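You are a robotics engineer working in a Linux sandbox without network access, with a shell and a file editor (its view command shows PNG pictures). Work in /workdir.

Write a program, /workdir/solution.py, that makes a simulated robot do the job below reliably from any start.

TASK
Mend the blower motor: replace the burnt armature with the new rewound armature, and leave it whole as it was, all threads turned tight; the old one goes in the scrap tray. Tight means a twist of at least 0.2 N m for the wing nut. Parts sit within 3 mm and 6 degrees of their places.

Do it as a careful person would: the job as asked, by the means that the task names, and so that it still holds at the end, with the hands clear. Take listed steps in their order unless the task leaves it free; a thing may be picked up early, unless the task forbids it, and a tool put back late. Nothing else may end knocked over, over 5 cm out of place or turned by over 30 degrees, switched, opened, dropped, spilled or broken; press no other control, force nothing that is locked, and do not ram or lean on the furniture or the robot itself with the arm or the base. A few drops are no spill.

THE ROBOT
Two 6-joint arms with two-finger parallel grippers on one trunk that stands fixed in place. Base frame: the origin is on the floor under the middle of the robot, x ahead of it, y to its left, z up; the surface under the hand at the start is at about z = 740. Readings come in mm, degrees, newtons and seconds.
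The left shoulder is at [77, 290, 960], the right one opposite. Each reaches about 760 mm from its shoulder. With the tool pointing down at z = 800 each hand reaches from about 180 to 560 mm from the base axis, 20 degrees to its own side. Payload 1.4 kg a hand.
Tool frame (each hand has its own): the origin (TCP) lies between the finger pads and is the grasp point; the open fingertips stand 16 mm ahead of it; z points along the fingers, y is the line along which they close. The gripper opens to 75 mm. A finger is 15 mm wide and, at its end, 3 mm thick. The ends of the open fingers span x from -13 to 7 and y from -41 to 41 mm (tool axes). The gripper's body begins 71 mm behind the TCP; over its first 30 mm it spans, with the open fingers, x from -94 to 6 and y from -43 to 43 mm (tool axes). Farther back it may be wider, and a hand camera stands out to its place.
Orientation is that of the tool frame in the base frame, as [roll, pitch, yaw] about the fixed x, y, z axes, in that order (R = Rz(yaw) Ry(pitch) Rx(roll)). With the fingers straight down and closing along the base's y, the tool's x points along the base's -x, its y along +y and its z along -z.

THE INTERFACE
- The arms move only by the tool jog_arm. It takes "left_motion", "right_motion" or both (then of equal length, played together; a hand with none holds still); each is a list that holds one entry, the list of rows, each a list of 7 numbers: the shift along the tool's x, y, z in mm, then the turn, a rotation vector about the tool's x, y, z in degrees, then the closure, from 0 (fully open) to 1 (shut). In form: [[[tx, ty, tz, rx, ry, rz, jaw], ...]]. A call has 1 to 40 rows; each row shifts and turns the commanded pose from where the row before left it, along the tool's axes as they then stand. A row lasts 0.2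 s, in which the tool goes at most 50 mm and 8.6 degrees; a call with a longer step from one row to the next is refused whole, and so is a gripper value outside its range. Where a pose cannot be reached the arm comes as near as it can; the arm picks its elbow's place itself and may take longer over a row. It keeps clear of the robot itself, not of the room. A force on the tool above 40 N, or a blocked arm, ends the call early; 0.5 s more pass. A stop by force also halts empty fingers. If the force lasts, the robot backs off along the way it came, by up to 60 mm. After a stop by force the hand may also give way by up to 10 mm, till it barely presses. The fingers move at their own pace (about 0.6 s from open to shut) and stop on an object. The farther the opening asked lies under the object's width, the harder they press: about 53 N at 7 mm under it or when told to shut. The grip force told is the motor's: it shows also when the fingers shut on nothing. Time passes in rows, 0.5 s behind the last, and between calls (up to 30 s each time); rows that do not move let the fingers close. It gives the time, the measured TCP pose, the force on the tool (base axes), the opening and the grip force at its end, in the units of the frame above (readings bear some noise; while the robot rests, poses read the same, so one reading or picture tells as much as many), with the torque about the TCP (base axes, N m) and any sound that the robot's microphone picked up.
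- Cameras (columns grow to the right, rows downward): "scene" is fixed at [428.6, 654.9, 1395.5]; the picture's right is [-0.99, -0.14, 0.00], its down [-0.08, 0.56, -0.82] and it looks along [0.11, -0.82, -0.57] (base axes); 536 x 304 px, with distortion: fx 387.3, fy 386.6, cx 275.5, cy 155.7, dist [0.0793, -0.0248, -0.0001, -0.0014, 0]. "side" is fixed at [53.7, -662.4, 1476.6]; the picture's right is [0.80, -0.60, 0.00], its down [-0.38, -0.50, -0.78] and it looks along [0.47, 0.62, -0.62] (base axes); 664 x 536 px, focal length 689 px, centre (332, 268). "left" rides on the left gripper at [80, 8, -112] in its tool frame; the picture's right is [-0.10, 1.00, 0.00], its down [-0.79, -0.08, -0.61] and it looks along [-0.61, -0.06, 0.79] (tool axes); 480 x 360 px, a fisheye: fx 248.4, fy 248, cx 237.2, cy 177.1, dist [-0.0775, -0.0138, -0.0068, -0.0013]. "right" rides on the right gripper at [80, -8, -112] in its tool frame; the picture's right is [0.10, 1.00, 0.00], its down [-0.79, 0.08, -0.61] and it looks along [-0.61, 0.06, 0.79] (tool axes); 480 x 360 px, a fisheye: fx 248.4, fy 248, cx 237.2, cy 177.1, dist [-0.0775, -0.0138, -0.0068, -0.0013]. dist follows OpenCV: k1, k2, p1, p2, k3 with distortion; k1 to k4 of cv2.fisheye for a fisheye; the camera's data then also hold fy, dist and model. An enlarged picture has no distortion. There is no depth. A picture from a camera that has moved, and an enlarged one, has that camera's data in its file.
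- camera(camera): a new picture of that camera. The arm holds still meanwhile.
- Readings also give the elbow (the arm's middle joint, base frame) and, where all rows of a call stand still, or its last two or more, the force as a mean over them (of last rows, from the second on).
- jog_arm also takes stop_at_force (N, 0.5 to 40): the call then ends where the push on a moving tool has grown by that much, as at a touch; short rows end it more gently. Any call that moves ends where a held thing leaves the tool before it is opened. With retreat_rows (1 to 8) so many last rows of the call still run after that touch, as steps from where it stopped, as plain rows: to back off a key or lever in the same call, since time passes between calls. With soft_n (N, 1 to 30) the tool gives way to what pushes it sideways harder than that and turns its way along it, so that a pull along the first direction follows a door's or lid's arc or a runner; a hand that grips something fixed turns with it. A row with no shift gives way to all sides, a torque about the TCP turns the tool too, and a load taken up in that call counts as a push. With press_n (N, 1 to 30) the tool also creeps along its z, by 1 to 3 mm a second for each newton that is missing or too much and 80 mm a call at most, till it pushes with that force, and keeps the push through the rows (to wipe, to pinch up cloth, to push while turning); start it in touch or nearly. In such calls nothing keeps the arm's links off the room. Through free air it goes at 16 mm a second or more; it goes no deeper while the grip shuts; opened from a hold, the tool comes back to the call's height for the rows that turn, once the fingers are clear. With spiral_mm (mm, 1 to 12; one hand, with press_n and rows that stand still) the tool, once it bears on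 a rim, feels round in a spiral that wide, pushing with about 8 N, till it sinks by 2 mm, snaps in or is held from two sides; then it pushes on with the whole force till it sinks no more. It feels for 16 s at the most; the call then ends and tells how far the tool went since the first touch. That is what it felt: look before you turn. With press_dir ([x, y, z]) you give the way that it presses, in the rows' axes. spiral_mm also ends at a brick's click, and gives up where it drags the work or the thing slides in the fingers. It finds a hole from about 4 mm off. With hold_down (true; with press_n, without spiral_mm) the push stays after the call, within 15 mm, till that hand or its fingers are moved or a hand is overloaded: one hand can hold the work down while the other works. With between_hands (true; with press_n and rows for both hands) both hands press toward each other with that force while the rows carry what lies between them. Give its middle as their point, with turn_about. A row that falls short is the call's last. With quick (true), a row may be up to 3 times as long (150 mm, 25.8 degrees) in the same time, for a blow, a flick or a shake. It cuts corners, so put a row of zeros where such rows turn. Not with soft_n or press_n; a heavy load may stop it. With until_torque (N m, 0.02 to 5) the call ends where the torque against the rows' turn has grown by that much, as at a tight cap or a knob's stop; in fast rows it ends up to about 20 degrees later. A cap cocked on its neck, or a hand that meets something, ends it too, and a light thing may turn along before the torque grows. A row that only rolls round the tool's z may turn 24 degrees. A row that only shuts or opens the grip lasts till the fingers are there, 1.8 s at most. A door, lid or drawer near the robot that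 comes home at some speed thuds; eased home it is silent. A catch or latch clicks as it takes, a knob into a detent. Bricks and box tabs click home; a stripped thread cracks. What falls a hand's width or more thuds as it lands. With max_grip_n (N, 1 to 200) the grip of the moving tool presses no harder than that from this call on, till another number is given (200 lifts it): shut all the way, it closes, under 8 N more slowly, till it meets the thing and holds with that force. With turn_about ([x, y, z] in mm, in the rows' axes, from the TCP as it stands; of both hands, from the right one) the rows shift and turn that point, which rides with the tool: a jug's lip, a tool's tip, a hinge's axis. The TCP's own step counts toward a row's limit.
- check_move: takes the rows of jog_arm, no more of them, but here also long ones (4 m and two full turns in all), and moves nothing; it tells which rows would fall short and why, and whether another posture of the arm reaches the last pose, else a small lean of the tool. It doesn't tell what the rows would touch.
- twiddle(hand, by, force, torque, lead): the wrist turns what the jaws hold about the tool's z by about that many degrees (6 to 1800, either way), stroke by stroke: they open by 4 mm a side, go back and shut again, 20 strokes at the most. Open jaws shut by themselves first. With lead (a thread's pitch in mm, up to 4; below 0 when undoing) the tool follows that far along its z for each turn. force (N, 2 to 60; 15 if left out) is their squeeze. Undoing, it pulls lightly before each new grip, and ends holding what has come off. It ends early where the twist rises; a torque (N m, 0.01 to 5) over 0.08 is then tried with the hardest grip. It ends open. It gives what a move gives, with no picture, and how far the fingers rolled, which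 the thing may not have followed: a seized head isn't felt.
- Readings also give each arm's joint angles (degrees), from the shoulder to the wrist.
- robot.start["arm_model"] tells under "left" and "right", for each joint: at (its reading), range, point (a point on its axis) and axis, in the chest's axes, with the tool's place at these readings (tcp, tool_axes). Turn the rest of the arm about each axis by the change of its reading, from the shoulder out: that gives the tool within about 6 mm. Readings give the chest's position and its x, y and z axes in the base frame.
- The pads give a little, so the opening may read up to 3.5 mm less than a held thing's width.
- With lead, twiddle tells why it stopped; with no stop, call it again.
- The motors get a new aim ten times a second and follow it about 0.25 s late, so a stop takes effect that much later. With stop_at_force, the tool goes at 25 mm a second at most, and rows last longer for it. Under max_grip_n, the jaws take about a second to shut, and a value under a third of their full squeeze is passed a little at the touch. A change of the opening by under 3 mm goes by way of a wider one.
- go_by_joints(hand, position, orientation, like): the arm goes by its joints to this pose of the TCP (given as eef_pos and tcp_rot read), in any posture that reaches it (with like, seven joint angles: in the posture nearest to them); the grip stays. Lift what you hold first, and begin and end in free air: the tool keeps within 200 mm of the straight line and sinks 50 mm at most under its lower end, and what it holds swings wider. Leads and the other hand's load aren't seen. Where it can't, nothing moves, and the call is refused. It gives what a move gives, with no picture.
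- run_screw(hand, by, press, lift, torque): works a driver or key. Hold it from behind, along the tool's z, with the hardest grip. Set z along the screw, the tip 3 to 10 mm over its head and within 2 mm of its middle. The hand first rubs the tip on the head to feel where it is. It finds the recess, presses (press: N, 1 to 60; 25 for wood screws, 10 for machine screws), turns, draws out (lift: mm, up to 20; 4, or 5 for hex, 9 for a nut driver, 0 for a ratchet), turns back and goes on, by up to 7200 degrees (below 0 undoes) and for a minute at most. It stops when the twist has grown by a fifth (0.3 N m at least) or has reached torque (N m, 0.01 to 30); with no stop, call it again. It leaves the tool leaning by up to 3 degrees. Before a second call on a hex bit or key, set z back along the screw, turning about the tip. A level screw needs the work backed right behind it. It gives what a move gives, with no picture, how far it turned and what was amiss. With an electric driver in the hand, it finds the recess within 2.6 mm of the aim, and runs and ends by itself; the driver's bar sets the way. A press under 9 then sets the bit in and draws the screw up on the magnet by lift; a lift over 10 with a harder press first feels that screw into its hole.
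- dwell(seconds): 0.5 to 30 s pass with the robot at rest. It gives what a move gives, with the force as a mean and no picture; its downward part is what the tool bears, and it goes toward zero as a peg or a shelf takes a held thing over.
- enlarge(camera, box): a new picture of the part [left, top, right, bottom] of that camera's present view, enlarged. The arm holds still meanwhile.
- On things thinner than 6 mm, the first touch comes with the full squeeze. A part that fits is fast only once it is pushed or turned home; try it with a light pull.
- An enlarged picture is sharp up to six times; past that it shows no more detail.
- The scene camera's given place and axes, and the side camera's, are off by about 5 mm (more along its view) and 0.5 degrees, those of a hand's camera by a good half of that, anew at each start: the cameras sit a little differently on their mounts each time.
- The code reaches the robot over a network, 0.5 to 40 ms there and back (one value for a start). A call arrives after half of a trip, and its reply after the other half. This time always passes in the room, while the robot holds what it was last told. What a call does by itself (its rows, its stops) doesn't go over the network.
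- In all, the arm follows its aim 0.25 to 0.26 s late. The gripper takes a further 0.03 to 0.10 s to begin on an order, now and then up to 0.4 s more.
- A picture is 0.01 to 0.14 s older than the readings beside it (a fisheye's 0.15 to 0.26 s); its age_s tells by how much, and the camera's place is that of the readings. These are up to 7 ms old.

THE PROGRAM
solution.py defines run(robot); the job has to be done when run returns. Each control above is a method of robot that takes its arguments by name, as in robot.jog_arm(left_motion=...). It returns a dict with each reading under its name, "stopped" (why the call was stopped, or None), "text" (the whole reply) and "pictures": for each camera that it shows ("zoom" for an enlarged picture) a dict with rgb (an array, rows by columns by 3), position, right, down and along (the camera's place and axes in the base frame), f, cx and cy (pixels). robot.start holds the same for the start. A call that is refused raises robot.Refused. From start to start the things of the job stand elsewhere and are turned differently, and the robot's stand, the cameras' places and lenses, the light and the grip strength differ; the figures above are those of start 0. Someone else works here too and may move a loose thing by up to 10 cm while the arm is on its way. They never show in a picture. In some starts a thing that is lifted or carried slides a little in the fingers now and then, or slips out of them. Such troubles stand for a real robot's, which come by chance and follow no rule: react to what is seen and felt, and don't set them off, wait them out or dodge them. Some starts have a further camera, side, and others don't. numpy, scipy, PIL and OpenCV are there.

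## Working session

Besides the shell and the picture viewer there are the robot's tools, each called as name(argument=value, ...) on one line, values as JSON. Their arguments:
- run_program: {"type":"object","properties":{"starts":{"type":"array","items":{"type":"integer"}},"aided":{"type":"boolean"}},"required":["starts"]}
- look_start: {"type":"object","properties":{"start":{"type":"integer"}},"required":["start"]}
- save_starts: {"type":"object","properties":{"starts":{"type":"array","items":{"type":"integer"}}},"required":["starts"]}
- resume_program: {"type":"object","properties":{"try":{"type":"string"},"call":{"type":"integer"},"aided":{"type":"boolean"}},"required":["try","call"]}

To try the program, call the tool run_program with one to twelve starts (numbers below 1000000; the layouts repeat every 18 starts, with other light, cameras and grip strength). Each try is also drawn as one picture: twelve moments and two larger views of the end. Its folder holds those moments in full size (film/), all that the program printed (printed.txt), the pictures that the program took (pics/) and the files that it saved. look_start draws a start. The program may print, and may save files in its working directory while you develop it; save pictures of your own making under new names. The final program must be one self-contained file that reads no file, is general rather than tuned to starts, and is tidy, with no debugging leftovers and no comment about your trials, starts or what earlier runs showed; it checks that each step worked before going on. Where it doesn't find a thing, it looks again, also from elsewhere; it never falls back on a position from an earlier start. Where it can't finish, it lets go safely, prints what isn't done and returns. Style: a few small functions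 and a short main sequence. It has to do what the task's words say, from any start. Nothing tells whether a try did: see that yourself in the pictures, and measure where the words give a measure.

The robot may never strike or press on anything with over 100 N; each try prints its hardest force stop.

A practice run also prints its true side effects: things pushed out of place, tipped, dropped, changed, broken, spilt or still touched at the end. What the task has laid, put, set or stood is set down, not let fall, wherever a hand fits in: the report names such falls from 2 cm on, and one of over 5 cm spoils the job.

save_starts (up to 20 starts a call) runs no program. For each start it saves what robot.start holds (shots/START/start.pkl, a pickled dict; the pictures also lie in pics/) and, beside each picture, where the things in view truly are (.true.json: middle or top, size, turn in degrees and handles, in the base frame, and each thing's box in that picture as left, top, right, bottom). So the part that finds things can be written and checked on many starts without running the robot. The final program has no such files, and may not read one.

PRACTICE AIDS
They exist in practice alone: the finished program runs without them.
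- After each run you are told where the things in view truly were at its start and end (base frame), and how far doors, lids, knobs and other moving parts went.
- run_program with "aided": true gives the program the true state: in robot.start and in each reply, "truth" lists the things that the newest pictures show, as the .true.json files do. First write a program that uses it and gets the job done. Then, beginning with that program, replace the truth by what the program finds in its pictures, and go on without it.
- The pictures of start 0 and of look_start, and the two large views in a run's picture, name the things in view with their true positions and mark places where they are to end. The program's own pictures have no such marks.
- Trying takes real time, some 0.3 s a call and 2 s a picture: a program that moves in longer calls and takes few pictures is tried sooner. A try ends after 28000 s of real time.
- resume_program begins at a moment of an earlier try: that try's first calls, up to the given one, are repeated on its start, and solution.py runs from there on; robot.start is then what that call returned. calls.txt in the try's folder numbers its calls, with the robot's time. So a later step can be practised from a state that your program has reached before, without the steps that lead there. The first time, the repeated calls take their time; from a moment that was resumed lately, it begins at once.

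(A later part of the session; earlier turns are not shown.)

```bash
cd /workdir && cat src/c_vision.py src/d_arm.py
```

```text
# ---------------------------------------------------------------- fitting solids to the edges in a picture

class Picture:
    """An enlarged (so undistorted) picture, taken from the camera pose eye."""

    def __init__(self, data, eye):
        self.rgb, self.eye = np.asarray(data["rgb"]), eye
        self.focal, self.centre = data["f"], np.array([data["cx"], data["cy"]]) - .5
        self.size = np.array(self.rgb.shape[1::-1])
        self.smooth = cv2.GaussianBlur(np.sqrt(self.rgb.astype(np.float32) + 8), (0, 0), .8)

    def project(self, points):
        p = (points - self.eye[:3, 3]) @ self.eye[:3, :3]
        return p[..., :2] / np.maximum(p[..., 2:], 1e-3) * self.focal + self.centre

    def shows(self, points, others):
        pixels = self.project(points)
        seen = ((pixels > 3) & (pixels < self.size - 4)).all(1)
        for other in others:
            back = inv(other.pose)
            seen[seen] = ~other.shape.hides((back @ self.eye)[:3, 3], apply(back, points[seen]))
        return seen

    def outline(self, shape, pose, others, spacing=4):
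        """Edge points of a solid that should show, their pixels and the edges' normals there."""
        eye = (inv(pose) @ self.eye)[:3, 3]
        points, ways = shape.outline(eye, spacing * norm(eye - shape.middle) / self.focal)
        points, ways = apply(pose, points), ways @ pose[:3, :3].T
        seen = self.shows(points, others)
        pixels = self.project(points[seen])
        normals = (self.project(points[seen] + .1 * ways[seen]) - pixels) @ [[0, 1], [-1, 0]]
        return points[seen], pixels, normals / (norm(normals, axis=1)[:, None] + 1e-12)

    def edge_near(self, pixels, normals, reach):
        """How far along each normal the likeliest edge lies, and how clear it is (0 to 1)."""
        steps = np.arange(-reach - 2, reach + 3)
        line = pixels[:, None] + steps[:, None] * normals[:, None]
        beside = (normals @ [[0, 1], [-1, 0]])[:, None]
        colour = sum(cv2.remap(self.smooth, (line + k * beside).astype(np.float32), None, cv2.INTER_LINEAR,
                               borderMode=cv2.BORDER_REPLICATE) for k in (-1.5, 0, 1.5)) / 3
        slope = norm(colour[:, 2:] - colour[:, :-2], axis=2)
        peak = (slope[:, 1:-1] >= slope[:, 2:]) & (slope[:, 1:-1] > slope[:, :-2])
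        best = (np.sqrt(slope[:, 1:-1]) * np.exp(-(steps[2:-2] / reach) ** 2) * peak).argmax(1)
        a, b, c = (slope[np.arange(len(best)), best + k] for k in range(3))
        offset = best - reach + np.clip(.5 * (a - c) / (a - 2 * b + c - 1e-9), -1, 1)
        return offset, np.clip((b - .25) / .6, 0, 1) * peak.any(1)

    @cached_property
    def edge_distances(self):
        """For each of twelve directions, the distance of every pixel to an edge that runs so."""
        gx, gy = cv2.Sobel(self.smooth, -1, 1, 0), cv2.Sobel(self.smooth, -1, 0, 1)
        xx, xy, yy = (gx * gx).sum(2), (gx * gy).sum(2), (gy * gy).sum(2)
        angle, strength = np.arctan2(2 * xy, xx - yy) / 2, 125 * np.sqrt(xx + yy)
        edges = cv2.Canny(*((strength * f(angle)).astype(np.int16) for f in (np.cos, np.sin)), 200, 400, L2gradient=True)
        return np.array([cv2.distanceTransform(np.uint8((edges == 0) | (np.cos(2 * angle - k * np.pi / 6) < .86)),
                                               cv2.DIST_L2, 3) for k in range(12)]).clip(max=1000)


def spread(*sigmas, axes=np.eye(4)):
    """The covariance of a shift and a turn with these spreads along the axes of a pose."""
    R = np.kron(np.eye(2), axes[:3, :3])
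    return R @ np.diag(np.square(sigmas)) @ R.T


def about(pivot, step):
    """The motion that turns about the point pivot, then shifts."""
    return frame(pivot + step[..., :3], step[..., 3:]) @ frame(-pivot)


def search(picture, shape, pose, others, cov, pivot):
    """The step, drawn from cov, that lays the outline best on the picture's edges."""
    rng = np.random.default_rng(0)
    points, _, normals = (a[::1 + len(a) // 200] for a in picture.outline(shape, pose, others, 5))
    way = np.round(np.arctan2(normals[:, 1], normals[:, 0]) * 12 / np.pi).astype(int) % 12
    root = np.linalg.cholesky(cov).T
    draws = rng.normal(size=(2400, 6))
    for level, blur in enumerate((12, 9, 6, 4, 3, 2.5, 2)):
        pixels = np.clip(picture.project(apply(about(pivot, draws @ root), points)).round(), 0, picture.size - 1).astype(int)
        near = 1 / (1 + (picture.edge_distances[way, pixels[..., 1], pixels[..., 0]] / blur) ** 2)
        best = draws[np.argsort(.001 * (draws ** 2).sum(1) * len(points) - near.sum(1))[:30]]
        draws = np.vstack([best, np.repeat(best, 30, 0) + rng.normal(size=(900, 6)) * .35 * .7 ** level])
    return best[0] @ root


def fit(picture, shape, pose, others, cov, pivot):
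    """The step about pivot that brings a solid onto its edges; the share of edges met; the step's information."""
    step = search(picture, shape, pose, others, cov, pivot)
    for reach in (8, 8, 6, 4, 4, 3, 3):
        points, pixels, normals = picture.outline(shape, about(pivot, step) @ pose, others)
        if len(points) < 30:
            return step, 0, None
        offset, clear = picture.edge_near(pixels, normals, reach)
        nudged = picture.project(apply(about(pivot + step[:3], np.eye(6) * .01), points))
        J = ((nudged - pixels) * normals).sum(2).T / .01
        change = np.zeros(6)
        for _ in range(6):
            weighed = J.T * clear / (1 + ((offset - J @ change) * 5 / reach) ** 2) / 3
            change = np.linalg.solve(weighed @ J + inv(cov), weighed @ offset - inv(cov) @ step)
        step = gap(np.eye(4), moved(frame(step[:3], step[3:]), change))
    return step, np.mean(clear * (abs(offset - J @ change) < 1.5)), weighed @ J


# ---------------------------------------------------------------- the arms

class Arm:
    """One arm. Joint angles q are those of the readings; true(q) tells where the tool then really is."""
    JOINTS = [0, 1, 3, 4, 5, 6]
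    MID = np.array([25, 45, 60, 60, 90, 0.])
    # How far a command has to lead each joint before friction lets it move.
    STICK = np.array([.15, .65, .45, .4, .27, .33])
    STIFFNESS = np.array([1.4, 1.4, 1.4, .175, .175, .175])  # N m per degree
    # Spread of the reading errors: pose in base axes, pose in tool axes, joint offsets, sag per N m.
    DOUBT = np.r_[5, 5, 5, 2, 2, 2, 2, 2, 2, 1, 1, 1, [2] * 6, 0, .2, .2, .5, .5, .5]

    def __init__(self, robot, side):
        self.robot, self.side, self.outward = robot, side, 1 if side == "left" else -1
        start = robot.start
        model = start["arm_model"][side]
        chest = frame(start["chest position"]) @ from_axes(start["chest axes"])
        self.zero, self.range, points, axes = (np.array(model[k])[self.JOINTS] for k in ("at", "range", "point", "axis"))
        self.range[2, 0] = 34  # with a straighter elbow, friction reads as a large force
        self.points, self.axes = apply(chest, points), axes @ chest[:3, :3].T / norm(axes, axis=1)[:, None]
        self.tool = chest @ frame(model["tcp"]) @ from_axes(model["tool_axes"])
        self.errors, self.load, self.weight = np.zeros(len(self.DOUBT)), None, 0
        self.read(start)
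        self.command, self.bias, self.jaw = self.chain(self.q)[0], np.zeros(6), min(self.opening, 75)
        self.lens = lens = start["pictures"][side]
        self.mount = inv(self.pose) @ frame(lens["position"]) @ from_axes([lens[k] for k in ("right", "down", "along")])
        self.looked_from, self.mount_fit, self.steady = self.q, 0, True

    def chain(self, q):
        """Tool pose, Jacobian and weight torques of the faultless arm."""
        turns = frame(turn=(q - self.zero)[..., None] * self.axes)
        turns[..., :3, 3] = self.points - (turns[..., :3, :3] @ self.points[..., None])[..., 0]
        for j in range(1, 6):
            turns[..., j, :, :] = turns[..., j - 1, :, :] @ turns[..., j, :, :]
        T = turns[..., 5, :, :] @ self.tool
        points = (turns[..., :3, :3] @ self.points[..., None])[..., 0] + turns[..., :3, 3]
        axes = (turns[..., :3, :3] @ self.axes[..., None])[..., 0]
        J = np.concatenate([np.radians(np.cross(axes, T[..., None, :3, 3] - points)), axes], -1).swapaxes(-1, -2)
        masses = ((points[..., 2:3, :], 2), (points[..., 3:4, :], 3), (apply(T, np.array([[-45, 0, -140.]])), 6))
        torque = sum((np.cross(at - points, (0, 0, -.01)) * axes).sum(-1) * (np.arange(6) < n) for at, n in masses)
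        return T, J, torque

    def true(self, q, torque=None):
        e = self.errors
        bent = q + e[12:18] + e[18:24] * (self.chain(q)[2] if torque is None else torque)
        return moved(self.chain(bent)[0] @ frame(e[6:9], e[9:12]), e[:6])

    @property
    def pose(self):
        return self.true(self.q)

    @property
    def sensitivity(self):
        """How the true pose changes with the reading errors."""
        T, J, torque = self.chain(self.q)
        return np.hstack([np.eye(6), np.kron(np.eye(2), T[:3, :3]), J, J * torque])

    def solve(self, T):
        """Joint angles that bring the tool truly to T, or near; and how far inside their range they lie (-1: short)."""
        q = np.broadcast_to(self.MID, T.shape[:-2] + (6,))
        weight = np.array([1, 1, 1, 4, 4, 4])
        for _ in range(12):
            _, J, torque = self.chain(q)
            J, miss = J * weight[:, None], gap(self.true(q, torque), T) * weight
            step = np.linalg.solve(J.swapaxes(-1, -2) @ J + .01 * np.eye(6), J.swapaxes(-1, -2) @ miss[..., None])[..., 0]
            q = np.clip(q + step / np.maximum(1, abs(step).max(-1, keepdims=True) / 30), *(self.range + [1, -1]).T)
        return q, np.where(norm(miss, axis=-1) < 1, abs(q[..., None] - self.range).min((-1, -2)), -1)

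    def trace(self, poses):
        path, ease = self.solve(poses)
        if np.min(ease) < 0:
            raise Trouble(f"the {self.side} arm cannot follow a path")
        return path

    def line(self, T, mm=20, degrees=6):
        """Joint angles along the straight line to T, a row apart."""
        start = self.pose
        step = gap(start, T)
        rows = int(max(norm(step[:3]) / mm, norm(step[3:]) / degrees)) + 1
        return self.trace(moved(start, np.outer(np.arange(1, rows + 1) / rows, step)))

    def climb(self, T, level):
        """Joint angles that raise the tool from T to a level: straight up while it can, then from the shoulder."""
        path, ease = self.solve(up(np.arange(0, max(level - T[2, 3], 0) + 1, 10)) @ T)
        for i in np.flatnonzero(np.minimum.accumulate(ease[1:]) < 3):
            path[i + 1] = path[i] - (0, 1.1, 0, 0, 0, 0)
        return path

    def read(self, reply):
        value = lambda name: reply[f"{self.side}_{name}"]
        self.reply, self.opening, self.twist = reply, value("opening"), value("ft_torque")[2]
        T = frame(value("eef_pos"), Rotation.from_euler("xyz", value("tcp_rot"), degrees=True).as_rotvec(degrees=True))
        q = np.array(value("joint angles"))[self.JOINTS]
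        near, J, _ = self.chain(q)
        self.q = q + np.linalg.solve(J.T @ J + np.eye(6), J.T @ gap(near, T))

    def send(self, commands, jaw=None, **options):
        """Play the commanded joint angles, a row each where that is allowed; then set the fingers."""
        rows, self.steady = [], False
        for T in self.chain(np.array(commands))[0]:
            step = gap(self.command, T)
            parts = int(max(norm(step[:3]) / 49, norm(step[3:]) / (25 if options.get("quick") else 8.5))) + 1
            for _ in range(parts):
                before, self.command = self.command, moved(self.command, step / parts)
                rows.append([*gap(np.eye(4), inv(before) @ self.command).tolist(), 1 - self.jaw / 75])
        if jaw is not None:
            self.jaw = jaw
            rows.append([0] * 6 + [1 - jaw / 75])
        for i in range(0, len(rows), 40):
            self.read(self.robot.jog_arm(**{self.side + "_motion": [rows[i:i + 40]]}, **options))
            stopped = self.reply["stopped"] or "out of reach" in self.reply["text"] and "fell short"
            if stopped:
                self.read(self.robot.dwell(seconds=1))
            dropped = self.load if self.opening < 2 else None
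            if dropped:
                dropped.vanish()
                self.load, self.weight = None, 0
            if stopped:
                self.command = self.chain(self.holding(self.q))[0]
                state(self, "STOPPED " + str(stopped))
            if stopped or dropped:
                raise Trouble(f"the {dropped.name} slipped out" if dropped else f"the {self.side} arm {stopped}")

    def holding(self, q):
        """The command that keeps the soft joints at q, with the weight that they bear."""
        if not self.weight:
            return q + self.bias
        T, J, _ = self.chain(q)
        lever = T[..., :3, :3] @ apply(self.load.place, self.load.shape.middle[None])[0]
        rises = np.degrees(J[..., 2, :]) + np.cross(J[..., 3:, :].swapaxes(-1, -2), lever[..., None, :])[..., 2]
        return q + self.bias + self.weight * rises / 1000 / self.STIFFNESS

    def follow(self, path, free=True, relax=True, urge=0, **options):
        """Lead the joints along a path, gently at both ends; in free air, learn from where they stop."""
        before = self.q
        if len(path) > 1 and not options.get("quick"):
            rows = max(len(path), abs(path[-1] - before).max() / 3.5)
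            share = np.sin(np.linspace(0, np.pi / 2, int(1.5 * rows) + 2)[1:]) ** 2
            joints = np.vstack([before, path]).T
            path = np.transpose([np.interp(share * len(path), range(len(path) + 1), joint) for joint in joints])
        steps = np.diff(np.vstack([before, path]), axis=0)
        ways = np.zeros_like(steps)
        for i, step in enumerate(steps):
            ways[i] = np.where(abs(step) > .02, np.sign(step), ways[i - 1] * (i > 0))
        commands = self.holding(path) + ways * (self.STICK + urge)
        self.send([*commands, commands[-1]] + [self.holding(path[-1])] * 2 * relax, **options)
        if free:
            self.bias += np.clip(path[-1] - self.q, -.5, .5) * .5 * (abs(self.q - before) > .15)

    def settle(self, T, within=1.0, tries=6):
        """Bring the tool to T through free air."""
        q, urge = self.trace(T), np.zeros(6)
        lever = norm(self.chain(q)[1][:3], axis=0) + 1
        for _ in range(tries):
            if norm(gap(self.pose, T) * [1, 1, .5, .5, .5, .5]) < within:
                return
            before, aim = self.q, np.where(abs(q - self.q) * lever > .3 * within, q, self.q)
            self.follow(aim[None], urge=urge)
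            urge = (urge + .15) * (abs(self.q - before) < abs(aim - before) / 3)

    def calm(self):
        """Wait until the arm has stopped swaying."""
        for _ in range(8):
            if not self.steady:
                before = self.q
                self.read(self.robot.dwell(seconds=.5))
                self.steady = abs(self.q - before).max() < .08
                self.steady or note("  sway", self.q - before)

    def grip(self, opening):
        self.send([self.holding(self.q)], opening)

    @property
    def hand(self):
        return [Thing("fingers", fingers(round(self.opening)), self.pose), Thing("palm", PALM, self.pose)]

    def look(self, points, margin=10):
        """An enlarged picture of the points from the hand's camera."""
        self.calm()
        eye, lens = self.pose @ self.mount, self.lens
        seen = apply(inv(eye), points)
        radius = norm(seen[:, :2], axis=1)[:, None] + 1e-9
        angle = np.minimum(np.arctan2(radius, seen[:, 2:]), 1.1)
        pixels = np.clip(seen[:, :2] / radius * angle * (1 + lens["dist"][0] * angle ** 2) * lens["f"], -165, 165)
        half = np.clip(np.ptp(pixels, axis=0).max() / 2 + margin, 35, 165)
        middle = np.clip((pixels.min(0) + pixels.max(0)) / 2, half - 165, 165 - half) + [lens["cx"], lens["cy"]]
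        box = np.clip(np.r_[middle - half, middle + half].round(), 0, np.tile(np.shape(lens["rgb"])[1::-1], 2))
        return Picture(self.robot.enlarge(camera=self.side, box=box.astype(int).tolist())["pictures"]["zoom"], eye)
```

```bash
cd /workdir && cat src/e_bench.py src/f_search.py
```

```text
# ---------------------------------------------------------------- what is where

STANDING = spread(12, 12, .3, .1, .1, 6)
WANDER = spread(.4, .4, .4, .1, .1, .1)
ABOVE_ALL = TABLE + 135
BRUSH = 4  # the fingers may come that much nearer to the table than to things
STAND_X, STAND_Z = 175, 865  # a hand has to keep ahead of the robot's stand, or above it


class Bench:
    """The things on the table and the arms. One Kalman filter places both from what the hands' cameras see."""

    def __init__(self, robot):
        self.arms, self.Refused = [Arm(robot, "left"), Arm(robot, "right")], robot.Refused
        self.motor, self.rest, self.tray = Thing("motor", STATOR), Thing("rest", REST), Thing("scrap tray", TRAY)
        self.new, self.old = Thing("new armature", ARMATURE), Thing("burnt armature", ARMATURE, up(BEARING_Z), self.motor)
        self.bridge = Thing("brush bridge", BRIDGE, up(BRIDGE_Z), self.motor)
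        self.nuts = [Thing("wing nut", NUT, frame((0, STUD_Y * s, NUT_Z), (0, 0, 90)), self.motor) for s in SIDES]
        self.new.seat, self.working = self.old.seat, None
        self.things = [self.motor, self.tray, self.rest, self.new, self.old, self.bridge, *self.nuts]
        sizes = [len(Arm.DOUBT)] * 2 + [6] * len(self.things)
        ends = np.cumsum(sizes)
        self.slots = {owner: slice(end - size, end) for owner, size, end in zip(self.arms + self.things, sizes, ends)}
        self.cov = np.diag(np.r_[Arm.DOUBT, Arm.DOUBT, np.zeros(6 * len(self.things))] ** 2)

    def others(self, *but):
        return [thing for thing in self.things if not thing.lost and thing not in but]

    def stand(self, thing, pose, doubt=STANDING):
        """Note that a thing now stands by itself, about there."""
        thing.put(pose)
        slot = self.slots[thing]
        self.cov[slot], self.cov[:, slot] = 0, 0
        self.cov[slot, slot] = doubt

    def look(self, arm, *things, margin=10):
        first = slice(self.slots[arm].start, self.slots[arm].start + 6)
        self.cov[first, first] += WANDER * min(1 + norm(arm.q - arm.looked_from) / 15, 6)
        arm.looked_from = arm.q
        return arm.look(np.vstack([thing.corners for thing in things]), margin)

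    def link(self, arm, thing):
        """How the thing's seen place about the TCP depends on all errors."""
        H = np.zeros((6, len(self.cov)))
        H[:, self.slots[arm]], H[:, self.slots[thing]] = -arm.sensitivity, np.eye(6)
        H[:3, self.slots[thing]][:, 3:] = np.radians(np.cross(np.eye(3), arm.pose[:3, 3] - thing.pose[:3, 3])).T
        return H

    def sight(self, arm, thing, picture, hunch=None):
        """Fit a thing that stands by itself, and correct all beliefs by it. Tells whether it was there."""
        H = self.link(arm, thing)
        doubt, own = H @ self.cov @ H.T, H[:, self.slots[thing]]
        scope = 4 * doubt if hunch is None else inv(inv(4 * doubt) + inv(own @ hunch @ own.T))
        step, score, info = fit(picture, thing.shape, thing.pose, self.others(thing) + arm.hand, scope, arm.pose[:3, 3])
        note("sight", thing.name, step, round(score, 2), np.sqrt(np.diag(doubt)))
        if score < thing.shape.least_fit:
            snap("miss", picture, self.others(), arm.hand)
            return False
        gain = self.cov @ H.T @ inv(doubt + .3 * inv(info + 1e-4 * np.eye(6)))
        self.cov -= gain @ H @ self.cov
        self.cov = (self.cov + self.cov.T) / 2
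        for owner, slot in self.slots.items():
            if owner in self.arms:
                owner.errors += gain[slot] @ step
            elif not owner.base:
                owner.place = moved(owner.place, gain[slot] @ step)
        picture.eye = arm.pose @ arm.mount
        return True

    def refine(self, arm, thing, picture, doubt, pivot=None, least_fit=None):
        """Fit a thing that rides on a base. Tells whether it was there."""
        pivot = thing.pose[:3, 3] if pivot is None else pivot
        step, score, _ = fit(picture, thing.shape, thing.pose, self.others(thing) + arm.hand, doubt, pivot)
        there = score >= (least_fit or thing.shape.least_fit)
        if there:
            thing.put(about(pivot, step) @ thing.pose, thing.base)
        note("refine", thing.name, step, round(score, 2), "place", gap(np.eye(4), thing.place))
        snap("refine", picture, self.others(), arm.hand)
        return there

    def calibrate(self, arm):
        """Find how the hand's camera sits, from where it sees the fingers."""
        arm.grip(75)
        tips, palm = arm.hand
        picture = arm.look(apply(arm.pose, block((-25, 7), (-48, 48), (-25, 16))))
        step, score, _ = fit(picture, tips.shape, tips.pose, [palm], spread(3, 3, 3, .3, .3, .3), tips.pose[:3, 3])
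        note("mount", arm.side, step, score)
        if score >= tips.shape.least_fit:
            arm.mount, arm.mount_fit = inv(moved(tips.pose, step)) @ picture.eye, score

    def clearance(self, points, *but):
        """How far each set of points keeps from the table, the robot's stand and the things."""
        x, z = points[..., 0], points[..., 2]
        least = np.minimum(z - TABLE + BRUSH, np.maximum(x - STAND_X, z - STAND_Z)).clip(max=FAR)
        for thing in self.others(*but):
            least = np.minimum(least, thing.shape.distance(apply(inv(thing.pose), points)) - thing.berth)
        return least.min(-1)

    def room(self, tools, opening, load=None, hold=None, but=()):
        """The clearance of a hand, and of the load that it holds so, at these tool poses."""
        points = [shape.surface for shape in (fingers(round(opening)), PALM, WRIST)]
        if load:
            points.append(apply(load.place if hold is None else hold, load.shape.surface))
        return self.clearance(apply(tools, np.vstack(points)), load, *but)

    def travel(self, arm, T):
        """Take the hand, and its load, to T: up, across and down, as high as it takes to keep clear of things."""
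        arm.trace(T)
        ends = np.array([arm.pose, T])
        heights, best = ends[:, 2, 3], (-np.inf, None)
        hanging = np.full(2, 16)
        if arm.load:
            hanging = heights - apply(ends @ arm.load.place, arm.load.shape.corners)[..., 2].min(1)
        lowest = np.clip(min(heights), ABOVE_ALL + hanging, 1040)
        for higher in np.arange(0, 1080 - max(lowest), 35):
            going, coming = map(arm.climb, ends, lowest + higher)
            across = np.linspace(going[-1], coming[-1], int(norm(going[-1] - coming[-1]) / 2) + 2)
            legs = [going[1:], across[1:], coming[::-1][1:]]
            tools = arm.true(np.vstack([arm.q, *legs]))
            room = self.room(tools, arm.opening, arm.load)
            needed = (room[[0, -1]] - 2 + .1 * norm(tools[:, None, :3, 3] - ends[:, :3, 3], axis=2)).min(1).clip(max=20)
            best = max(best, ((room - needed).min(), legs), key=lambda way: way[0])
            if best[0] >= 0:
                break
        note("travel", arm.side, T[:3, 3], "level", (lowest + higher).round(), "spare", best[0].round(1), room[[0, -1]])
        if best[0] < -8:
            raise Trouble("no clear way")
        for leg in filter(len, best[1]):
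            arm.follow(leg[::-3][::-1])


# ---------------------------------------------------------------- searching the table

def resting(shape, turn, floor=0):
    """The solid turned so, with its middle over the origin and its lowest point on the floor."""
    turned = turn @ frame(-shape.middle)
    return up(floor - apply(turned, shape.corners)[..., 2].min(-1)) @ turned


def tilted(*angles):
    """Turns that tilt a thing by each of these angles, in any direction."""
    return np.vstack([AROUND[::2] @ frame(turn=(angle, 0, 0)) for angle in angles])


AROUND = spin(np.arange(0, 360, 15))
HALF_TURNS = AROUND[::12]
NUT_TOPPLED, BRIDGE_TOPPLED = 120, 62
CELL = 4
CELLS = np.mgrid[200:701:CELL, -520:521:CELL].transpose(1, 2, 0)
# A patch that gives a thing away: its colour against the table's (brightness, red over green and yellow over blue,
# as log ratios), its height in the thing and its size; and the ways in which the thing may rest.
Looks = namedtuple("Looks", "tint height size turns")
LOOKS = {
    "motor": Looks((-.3, -.35, -.5), 7, 55, AROUND),
    "scrap tray": Looks((-.4, .9, .4), 10, 45, AROUND[:12]),
    "rest": Looks((.35, 0, .15), 13, 35, AROUND[:12]),
    "new armature": Looks((-.1, .3, .4), 58, 14, np.r_[AROUND[:1], tilted(90, 106)]),
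    "burnt armature": Looks((-1.1, -.1, -.2), 45, 18, np.r_[AROUND[:1], tilted(90, 106)]),
    "brush bridge": Looks((0, -.3, -.45), 4, 16, np.r_[AROUND[:12], tilted(BRIDGE_TOPPLED, 90, 180) @ spin(90)]),
    "wing nut": Looks((-.2, 0, .6), 8, 9,
                      np.r_[AROUND[:12:2], tilted(NUT_TOPPLED, 90), tilted(90) @ spin(20), tilted(90) @ spin(-20)])}
LOOKOUTS = [(380, 90, 10), (380, 280, 10), (290, 180, 5), (440, 180, 20)]
HUNCH = spread(14, 14, 14, 4, 4, 9)


def park(bench, arm):
    home = pointing((270, 300 * arm.outward, 1020), 0, 10)
    if norm(gap(arm.pose, home)) > 30:
        bench.travel(arm, home)


def in_view(picture, thing, others):
    return picture.shows(apply(thing.pose, thing.shape.surface), others).mean() > .85


def overlook(bench, arm, x, y, lean):
    """Give the table to one arm, and sight from a lookout what is in plain view. What is not there is lost."""
    park(bench, bench.arms[arm is bench.arms[0]])
    bench.travel(arm, pointing((x, y * arm.outward, 990), 0, lean))
    bench.working = arm
    if not arm.load and not arm.mount_fit:
        bench.calibrate(arm)
    for thing in bench.others():
        if not thing.base:
            picture = bench.look(arm, thing, margin=30)
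            hiding = [other for other in bench.others(thing) if other.base is not thing] + arm.hand
            if thing is bench.motor:
                bench.sight(arm, thing, picture)
            elif in_view(picture, thing, hiding) and not bench.sight(arm, thing, picture):
                thing.vanish()


def hunches(bench, arm, thing):
    """The lines of sight along which the hand's camera sees the thing's colour, the likeliest first."""
    looks = LOOKS[thing.name]
    points = np.insert(CELLS, 2, TABLE + looks.height, axis=2)
    picture = arm.look(points.reshape(-1, 3))
    seen = picture.shows(points.reshape(-1, 3), bench.others(thing) + arm.hand).reshape(CELLS.shape[:2])
    colour = 2 * np.log(cv2.remap(picture.smooth, picture.project(points).astype(np.float32), None, cv2.INTER_LINEAR) + .1)
    colour = (colour - np.median(colour[seen], 0)) @ np.transpose([[1 / 3, 1 / 3, 1 / 3], [1, -1, 0], [.5, .5, -1]])
    weights = np.array([.4, 1, .8])
    like = seen * np.exp(-3 * (norm((colour - looks.tint) * weights, axis=2) / norm(looks.tint * weights)) ** 2)
    score = gaussian_filter(like, looks.size / CELL) - gaussian_filter(like, 2 * looks.size / CELL)
    peaks = (score == maximum_filter(score, 15)) & (score > max(.05, score.max() / 2))
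    note("hunches", thing.name, points[peaks][:, :2].tolist(), score[peaks])
    keep("wide", picture, thing.name)
    return points[peaks][np.argsort(-score[peaks])[:3]] - picture.eye[:3, 3]


def spot(bench, arm, thing):
    """Look for a thing on the table by its colour, and confirm it by its outline."""
    looks, eye = LOOKS[thing.name], (arm.pose @ arm.mount)[:3, 3]
    for ray in hunches(bench, arm, thing):
        poses = resting(thing.shape, looks.turns, TABLE)
        patch = (poses @ up(looks.height))[:, :3, 3]
        poses = frame(eye + ray * (patch[:, 2:] - eye[2]) / ray[2] - patch) @ poses
        picture = bench.look(arm, *(Thing("", thing.shape, pose) for pose in poses))
        fits, twins = [], [other for other in bench.others(thing) if other.shape is thing.shape]
        for pose in poses:
            thing.put(pose)
            step, score, _ = fit(picture, thing.shape, pose, bench.others(thing) + arm.hand, HUNCH, thing.middle)
            thing.put(about(thing.middle, step * [1, 1, 0, 0, 0, 1]) @ pose)
            fits.append((score * all(norm(thing.middle - twin.middle) > 10 for twin in twins), thing.pose))
        score, pose = max(fits, key=lambda found: found[0])
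        thing.put(pose)
        apart = [other for other in bench.others(thing) if other.base is not thing]
        room = min([FAR] + [other.shape.distance(apply(inv(other.pose), thing.corners)).min() for other in apart])
        tilt = .1 if thing.pose[2, 2] > .99 and room > 10 else 3
        bench.stand(thing, thing.pose, spread(50, 50, .3 if room > 10 else 8, tilt, tilt, 20))
        note("  turns", [(int(i), round(float(fits[i][0]), 2)) for i in np.argsort([-f[0] for f in fits])[:5]], "in view", in_view(picture, thing, arm.hand), round(room))
        found = (score >= thing.shape.sure_fit and in_view(picture, thing, arm.hand) and room > -8
                 and bench.sight(arm, thing, picture, HUNCH) and bench.sight(arm, thing, bench.look(arm, thing)))
        snap("spot", picture, bench.others(), arm.hand)
        if found:
            note("found", thing.name, thing.middle, thing.pose[:3, 2], heading(thing.pose).round())
            return
    thing.put(NOWHERE)


def spot_in_motor(bench, arm, thing):
    """Look for a part at its own place in the motor, unless another is there."""
    if thing.seat is None or any(other.seat is thing.seat and other.base is bench.motor for other in bench.things):
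        return
    picture = bench.look(arm, Thing("", thing.shape, thing.seat, bench.motor), margin=15)
    for turn in AROUND[:12:2] if thing.shape is NUT else AROUND[:1]:
        thing.place, thing.base = thing.seat @ up(3) @ turn, bench.motor
        doubt = spread(1.5, 1.5, 4, 3, 3, 10 if thing.shape is NUT else 2)
        if bench.refine(arm, thing, picture, doubt, least_fit=thing.shape.sure_fit):
            return
    thing.put(NOWHERE)


def missing(bench):
    return [thing for thing in bench.things if thing.lost and thing is not bench.rest]


def take_stock(bench):
    """Look over the table, from one lookout after another until nothing is missing."""
    arms = sorted(bench.arms, key=lambda arm: arm is not bench.working)
    for post in LOOKOUTS:
        for arm in arms:
            overlook(bench, arm, *post)
            for thing in bench.things:
                for look_for in (spot_in_motor, spot):
                    if thing.lost and not thing.base:
                        look_for(bench, arm, thing)
            if not missing(bench):
                return
    raise Trouble(f"cannot find the {missing(bench)[0].name}")


def engage(bench, arm):
    """Let this arm take over the work."""
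    if arm is not bench.working:
        overlook(bench, arm, *LOOKOUTS[0])
    for thing in missing(bench):
        lose(bench, thing)


def lose(bench, thing):
    """Give up the belief in where a thing is. The motor is bolted down, so there only the doubt grows."""
    if thing is bench.motor:
        bench.stand(thing, thing.pose)
    elif not thing.lost:
        thing.vanish()
    raise Trouble(f"the {thing.name} is not where it was")
```

```bash
cd /workdir && cat src/g_handle.py
```

```text
# ---------------------------------------------------------------- picking up and putting down

def grips(point, pad, yaws, leans):
    """Tool poses, in a thing's frame, that bring the tool's point pad to the thing's point."""
    yaws, leans = (a.ravel() for a in np.meshgrid(yaws, leans))
    return pointing(point, yaws, leans) @ frame(np.negative(pad))


def deep_grips(point, yaws, leans):
    """Grips that bring the lowest corner of the fingertips down to the point."""
    return np.vstack([grips(point, (np.clip(lean / 3, -6, 6.5), 0, 16 - max(0, lean - 45) / 10), yaws, [lean]) for lean in leans])


def lying(headings, tilts):
    """Turns that tilt an armature's top towards these headings, with any roll."""
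    return np.vstack([spin(yaw) @ frame(turn=(0, tilt, 0)) @ AROUND[::3] for yaw in headings for tilt in tilts])


def rolled(headings, rolls):
    """Turns that roll the bridge over towards these headings, either end first."""
    return np.vstack([spin(yaw) @ frame(turn=(0, roll, 0)) @ HALF_TURNS for yaw in headings for roll in rolls])


TIP_PAD, TIP_Z, HUB_PAD, HUB_Z = (0, 0, 5), 13.5, (2.5, 0, 13), 7.5
BACK = frame((0, 0, -45))
# A way to hold a part: the grips, the opening on the part and the opening before it.
Hold = namedtuple("Hold", "grips width opening")
BY_SHAFT = Hold(grips((0, 0, 97), (0, 0, 9), [0], range(10, 91, 10)), 7.5, 36)
BY_CORE = Hold(grips((0, 0, 34), (0, 0, 6), [0], range(60, 121, 15)), 44, 62)
BY_PLATE = Hold(grips((0, 0, 4), (0, 0, 5), [90, 270], range(-20, 41, 5)), 29.5, 48)
BY_BOSS = Hold(deep_grips((0, 0, 8.5), [0, 180], range(-40, 91, 5)), 21, 36)
BY_BRUSH = Hold(np.vstack([frame(turn=(0, 180, 0)) @ deep_grips((0, 25.5 * s, 2), [0, 180], range(-40, 51, 5)) for s in SIDES]), 16.5, 32)
BY_WINGS = Hold(grips((0, 0, TIP_Z), TIP_PAD, [90], range(-30, 66, 5)), 30.5, 48)
# Turns that leave a part the same; its holds; its weight in N where that tells; and the ways to set it aside.
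# The first way is the upright one; from the next it rights itself; the last ones lay it ready for a better grip.
Handling = namedtuple("Handling", "alike holds weight aside")
HANDLING = {
    ARMATURE: Handling(AROUND, [BY_SHAFT, BY_CORE], 4,
                       [AROUND, lying((-20, 0, 20), (75, 90)), lying(range(0, 360, 45), (60, 90))]),
    BRIDGE: Handling(AROUND[:1], [BY_PLATE, BY_BOSS, BY_BRUSH], 0,
                     [AROUND, rolled(range(0, 360, 15), [10]), rolled((165, 180, 195), (BRIDGE_TOPPLED, 90, 110)),
                      rolled((-15, 0, 15), [180])]),
    NUT: Handling(HALF_TURNS, [BY_WINGS], 0, [AROUND, tilted(25, -25), tilted(35, -35), tilted(NUT_TOPPLED)[6:8]])}


def holds_of(thing):
    """The holds of a part. A toppled nut lies so flat that the fingertips have to go down to what it lies on."""
    if thing.shape is not NUT or thing.pose[2, 2] > .5:
        return HANDLING[thing.shape].holds
    under = *(thing.pose @ up(TIP_Z))[:2, 3], thing.corners[:, 2].min() + .8
    tools = deep_grips(under, heading(thing.pose) + np.array([90, 270]), range(-35, 51, 5))
    return [BY_WINGS._replace(grips=inv(thing.pose) @ tools)]


def rise(bench, thing, pose):
    """How far a thing has to rise from a pose to be clear of all else."""
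    heights = np.arange(20, 121, 5)
    room = bench.clearance(apply(up(heights) @ pose, thing.shape.surface), thing)
    return heights[np.argmax(room >= min(15, room.max()))]


def merits(bench, arm, thing, poses, grips):
    """For each pose and grip: how easily the arm brings the thing there, or takes it from there."""
    tools = poses[:, None] @ grips
    ease = arm.solve(np.array([tools, tools @ BACK, up(rise(bench, thing, poses[0])) @ tools]))[1].min(0)
    return np.where(ease > 4, ease.clip(max=15) - 12 * tools[..., 2, 2] - 4 * tools[..., 0, 0], -np.inf)


def handiest(bench, thing, poses, grip, opening, merit):
    """The best of the poses at which the hand has room, with its merit."""
    way_in = frame(np.outer(np.linspace(0, 1, 4), BACK[:3, 3]))
    for i in np.argsort(-merit)[:np.isfinite(merit).sum()]:
        if bench.room(poses[i] @ grip @ way_in, opening, but=[thing]).min() > 3:
            return poses[i], merit[i]
    return None, -np.inf


def handiest_target(bench, arm, targets):
    """The best of the targets for the load as it is held; or None."""
    thing, grip = arm.load, inv(arm.load.place)
    merit = merits(bench, arm, thing, targets, grip[None])[:, 0] - .02 * norm(gap(thing.pose, targets)[:, 3:], axis=1)
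    return handiest(bench, thing, targets, grip, thing.hold.opening, merit)[0]


def plan(bench, thing, targets, arms, hold):
    """An arm and one of the hold's grips that can take the thing to one of the targets; or None."""
    starts, options, best = thing.pose @ HANDLING[thing.shape].alike, [], (-np.inf, None)
    for arm in arms:
        taking, giving = (merits(bench, arm, thing, poses, hold.grips) for poses in (starts, targets))
        options += [(min(take.max(), give.max()), arm, grip, take, give)
                    for grip, take, give in zip(hold.grips, taking.T, giving.T)]
    for hope, arm, grip, take, give in sorted(options, key=lambda option: -option[0]):
        if hope > best[0]:
            start, merit = handiest(bench, thing, starts, grip, hold.opening, take)
            if merit > best[0]:
                merit = min(merit, handiest(bench, thing, targets, grip, hold.opening, give)[1])
                best = max(best, (merit, (arm, inv(thing.pose) @ start @ grip)), key=lambda way: way[0])
    note("plan", thing.name, best[1] and (best[1][0].side, round(best[0], 1), "lean", round(np.degrees(np.arccos(-.9999 * best[1][1][2, 2]))), hold.width))
    return best[1]


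def see(bench, arm, thing):
    """Look at a thing that stands on the table or sits in another."""
    picture = bench.look(arm, thing, thing.base or thing, margin=15)
    if not bench.sight(arm, thing.base or thing, picture):
        lose(bench, thing.base or thing)
    if thing.base and not bench.refine(arm, thing, picture, spread(.7, .7, 1.5, 1.5, 1.5, 10)):
        lose(bench, thing)


def check_hold(bench, arm, picture=None):
    """Find how the load sits in the fingers, where it may have slid or swung."""
    thing, place = arm.load, arm.load.place
    picture = picture or bench.look(arm, thing, margin=20)
    for swing, doubt in ((0, 1), (0, 9), (30, 9), (-30, 9), (60, 9), (-60, 9)):
        thing.place = frame(turn=(0, swing, 0)) @ place
        if bench.refine(arm, thing, picture, doubt * spread(3, .5, 3, 1, 3, 2, axes=arm.pose), arm.pose[:3, 3]):
            return
    thing.place = place
    raise Trouble(f"cannot see how the {thing.name} sits in the hand")


def lift(bench, arm):
    thing = arm.load
    top = up(rise(bench, thing, thing.pose)) @ arm.pose
    arm.follow(arm.line(top, 6), free=False)
    state(arm, "lifted", top)
    arm.settle(top, 4, 3)
    check_hold(bench, arm)


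def pick(bench, thing, hold, arm, grip):
    how, turned = HANDLING[thing.shape], thing.pose @ grip
    engage(bench, arm)
    tool = lambda: min(thing.pose @ how.alike @ grip, key=lambda T: norm(gap(T, turned)[3:]))
    arm.grip(hold.opening)
    bench.travel(arm, tool() @ BACK)
    see(bench, arm, thing)
    arm.follow(arm.line(tool() @ up(-10), 10))
    see(bench, arm, thing)
    near_table = max(0, TABLE + 22 - tool()[2, 3])
    arm.follow(arm.line(up(near_table) @ tool(), 4))
    arm.settle(up(near_table) @ tool(), 1.2)
    if near_table:
        arm.follow(arm.line(tool(), 2), free=False)
    state(arm, "at grip", tool())
    arm.grip(0)
    state(arm, "shut", tool())
    if abs(arm.opening - hold.width) > 3:
        raise Trouble(f"missed the {thing.name}")
    thing.put(thing.pose, arm)
    arm.load, arm.weight, thing.hold = thing, how.weight, hold
    lift(bench, arm)


def lower(bench, arm, base, places, hover=0, slack=5, beside=False):
    """Bring the load down to the handiest of the places (in the base's frame), to within slack; tell which that is.

    Where it has to enter something, it is aimed closely at the height hover. Beside its base, that need not be seen."""
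    engage(bench, arm)
    thing = arm.load
    target = handiest_target(bench, arm, base.pose @ places)
    if target is None:
        raise Trouble(f"no way to put the {thing.name} down")
    place = inv(base.pose) @ target
    note("lower", thing.name, "tool z", (target @ inv(thing.place))[:3, 2], "y", (target @ inv(thing.place))[:3, 1], "axis", target[:3, 2])
    tool = lambda height: up(height) @ base.pose @ place @ inv(thing.place)

    def aim():
        picture = bench.look(arm, thing, base)
        if not bench.sight(arm, base, picture) and not beside:
            lose(bench, base)
        check_hold(bench, arm, picture)
        note("  aim", gap(tool(0), arm.pose))

    bench.travel(arm, tool(rise(bench, thing, target)))
    aim()
    for _ in range(5 if hover else 1):
        if hover:
            arm.follow(arm.line(tool(hover), 5))
            arm.settle(tool(hover), 1.5)
            aim()
            arm.settle(tool(hover), .9)
            state(arm, "hover", tool(0))
        arm.follow(arm.line(tool(-6), 4), free=False, relax=False)
        state(arm, "down", tool(0))
        if gap(tool(0), arm.pose)[2] < slack:
            return place
    raise Trouble(f"the {thing.name} does not go home")


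def let_go(arm):
    """Leave the load to what it rests on, and draw the hand back."""
    thing, arm.load, arm.weight = arm.load, None, 0
    arm.send([arm.holding(arm.q)] * 3, thing.hold.opening)
    state(arm, "opened")
    arm.follow(arm.line(arm.pose @ BACK, 10))


def bare_spot(bench, thing):
    """A frame on a bare piece of the table near the motor; for an armature, between the arms."""
    middle = bench.motor.pose[:2, 3]
    spots = np.insert(np.mgrid[330:411:20, -290:251:10].reshape(2, -1).T + (0, middle[1]), 2, TABLE, axis=1)
    apart = np.min([norm(spots[:, None, :2] - other.corners[:, :2], axis=2).min(1) - 5 * other.berth
                    for other in bench.others(thing)], 0) - np.ptp(thing.shape.corners, axis=0).max() / 2
    room = np.minimum(apart, 10 + bench.room(up(36) @ pointing(spots, 0, 5), 48, but=[thing]))
    wish = (370, 0) if thing.shape is ARMATURE else middle + (-110, 40)
    return frame(spots[np.argmin(norm(spots[:, :2] - wish, axis=1) + 20 * (30 - room).clip(0))])


def get(bench, thing, targets, arms=None, holds=None):
    """Pick a thing up if a hand can bring it to one of the targets; tell whether it is now held so."""
    arms = arms or bench.arms
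    for hold in holds or holds_of(thing):
        way = thing.base not in bench.arms and plan(bench, thing, targets, arms, hold)
        if way and way[0] is not bench.working:
            engage(bench, way[0])
            way = plan(bench, thing, targets, arms, hold)
        if way:
            pick(bench, thing, hold, *way)
    return thing.base in arms and handiest_target(bench, thing.base, targets) is not None


def set_aside(bench, wanted):
    """Put a thing, or else a nut that crowds it, on a bare piece of the table; and see where it comes to rest."""
    crowd = [nut for nut in bench.nuts if not (nut.base or wanted.base) and 0 < norm(nut.middle - wanted.middle) < 80]
    for thing, turns in [(thing, turns) for thing in [wanted] + crowd for turns in HANDLING[thing.shape].aside]:
        places = inv(bench.motor.pose) @ bare_spot(bench, thing) @ resting(thing.shape, turns)
        if get(bench, thing, bench.motor.pose @ places):
            break
    else:
        raise Trouble(f"no way to set the {wanted.name} aside")
    arm = thing.base
    place = lower(bench, arm, bench.motor, places, beside=True)
    bench.stand(thing, bench.motor.pose @ place, spread(2, 2, .3, .1, .1, 4))
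    let_go(arm)
    if place[2, 2] < .99 or not bench.sight(arm, thing, bench.look(arm, thing, margin=15)):
        thing.vanish()
        take_stock(bench)


def take(bench, thing, targets, arms=None, holds=None):
    """Get a thing into a hand that can bring it to one of the targets, if need be by way of a better place."""
    for _ in range(5):
        if get(bench, thing, targets, arms, holds):
            return thing.base
        set_aside(bench, thing)
    raise Trouble(f"no way to move the {thing.name}")
```

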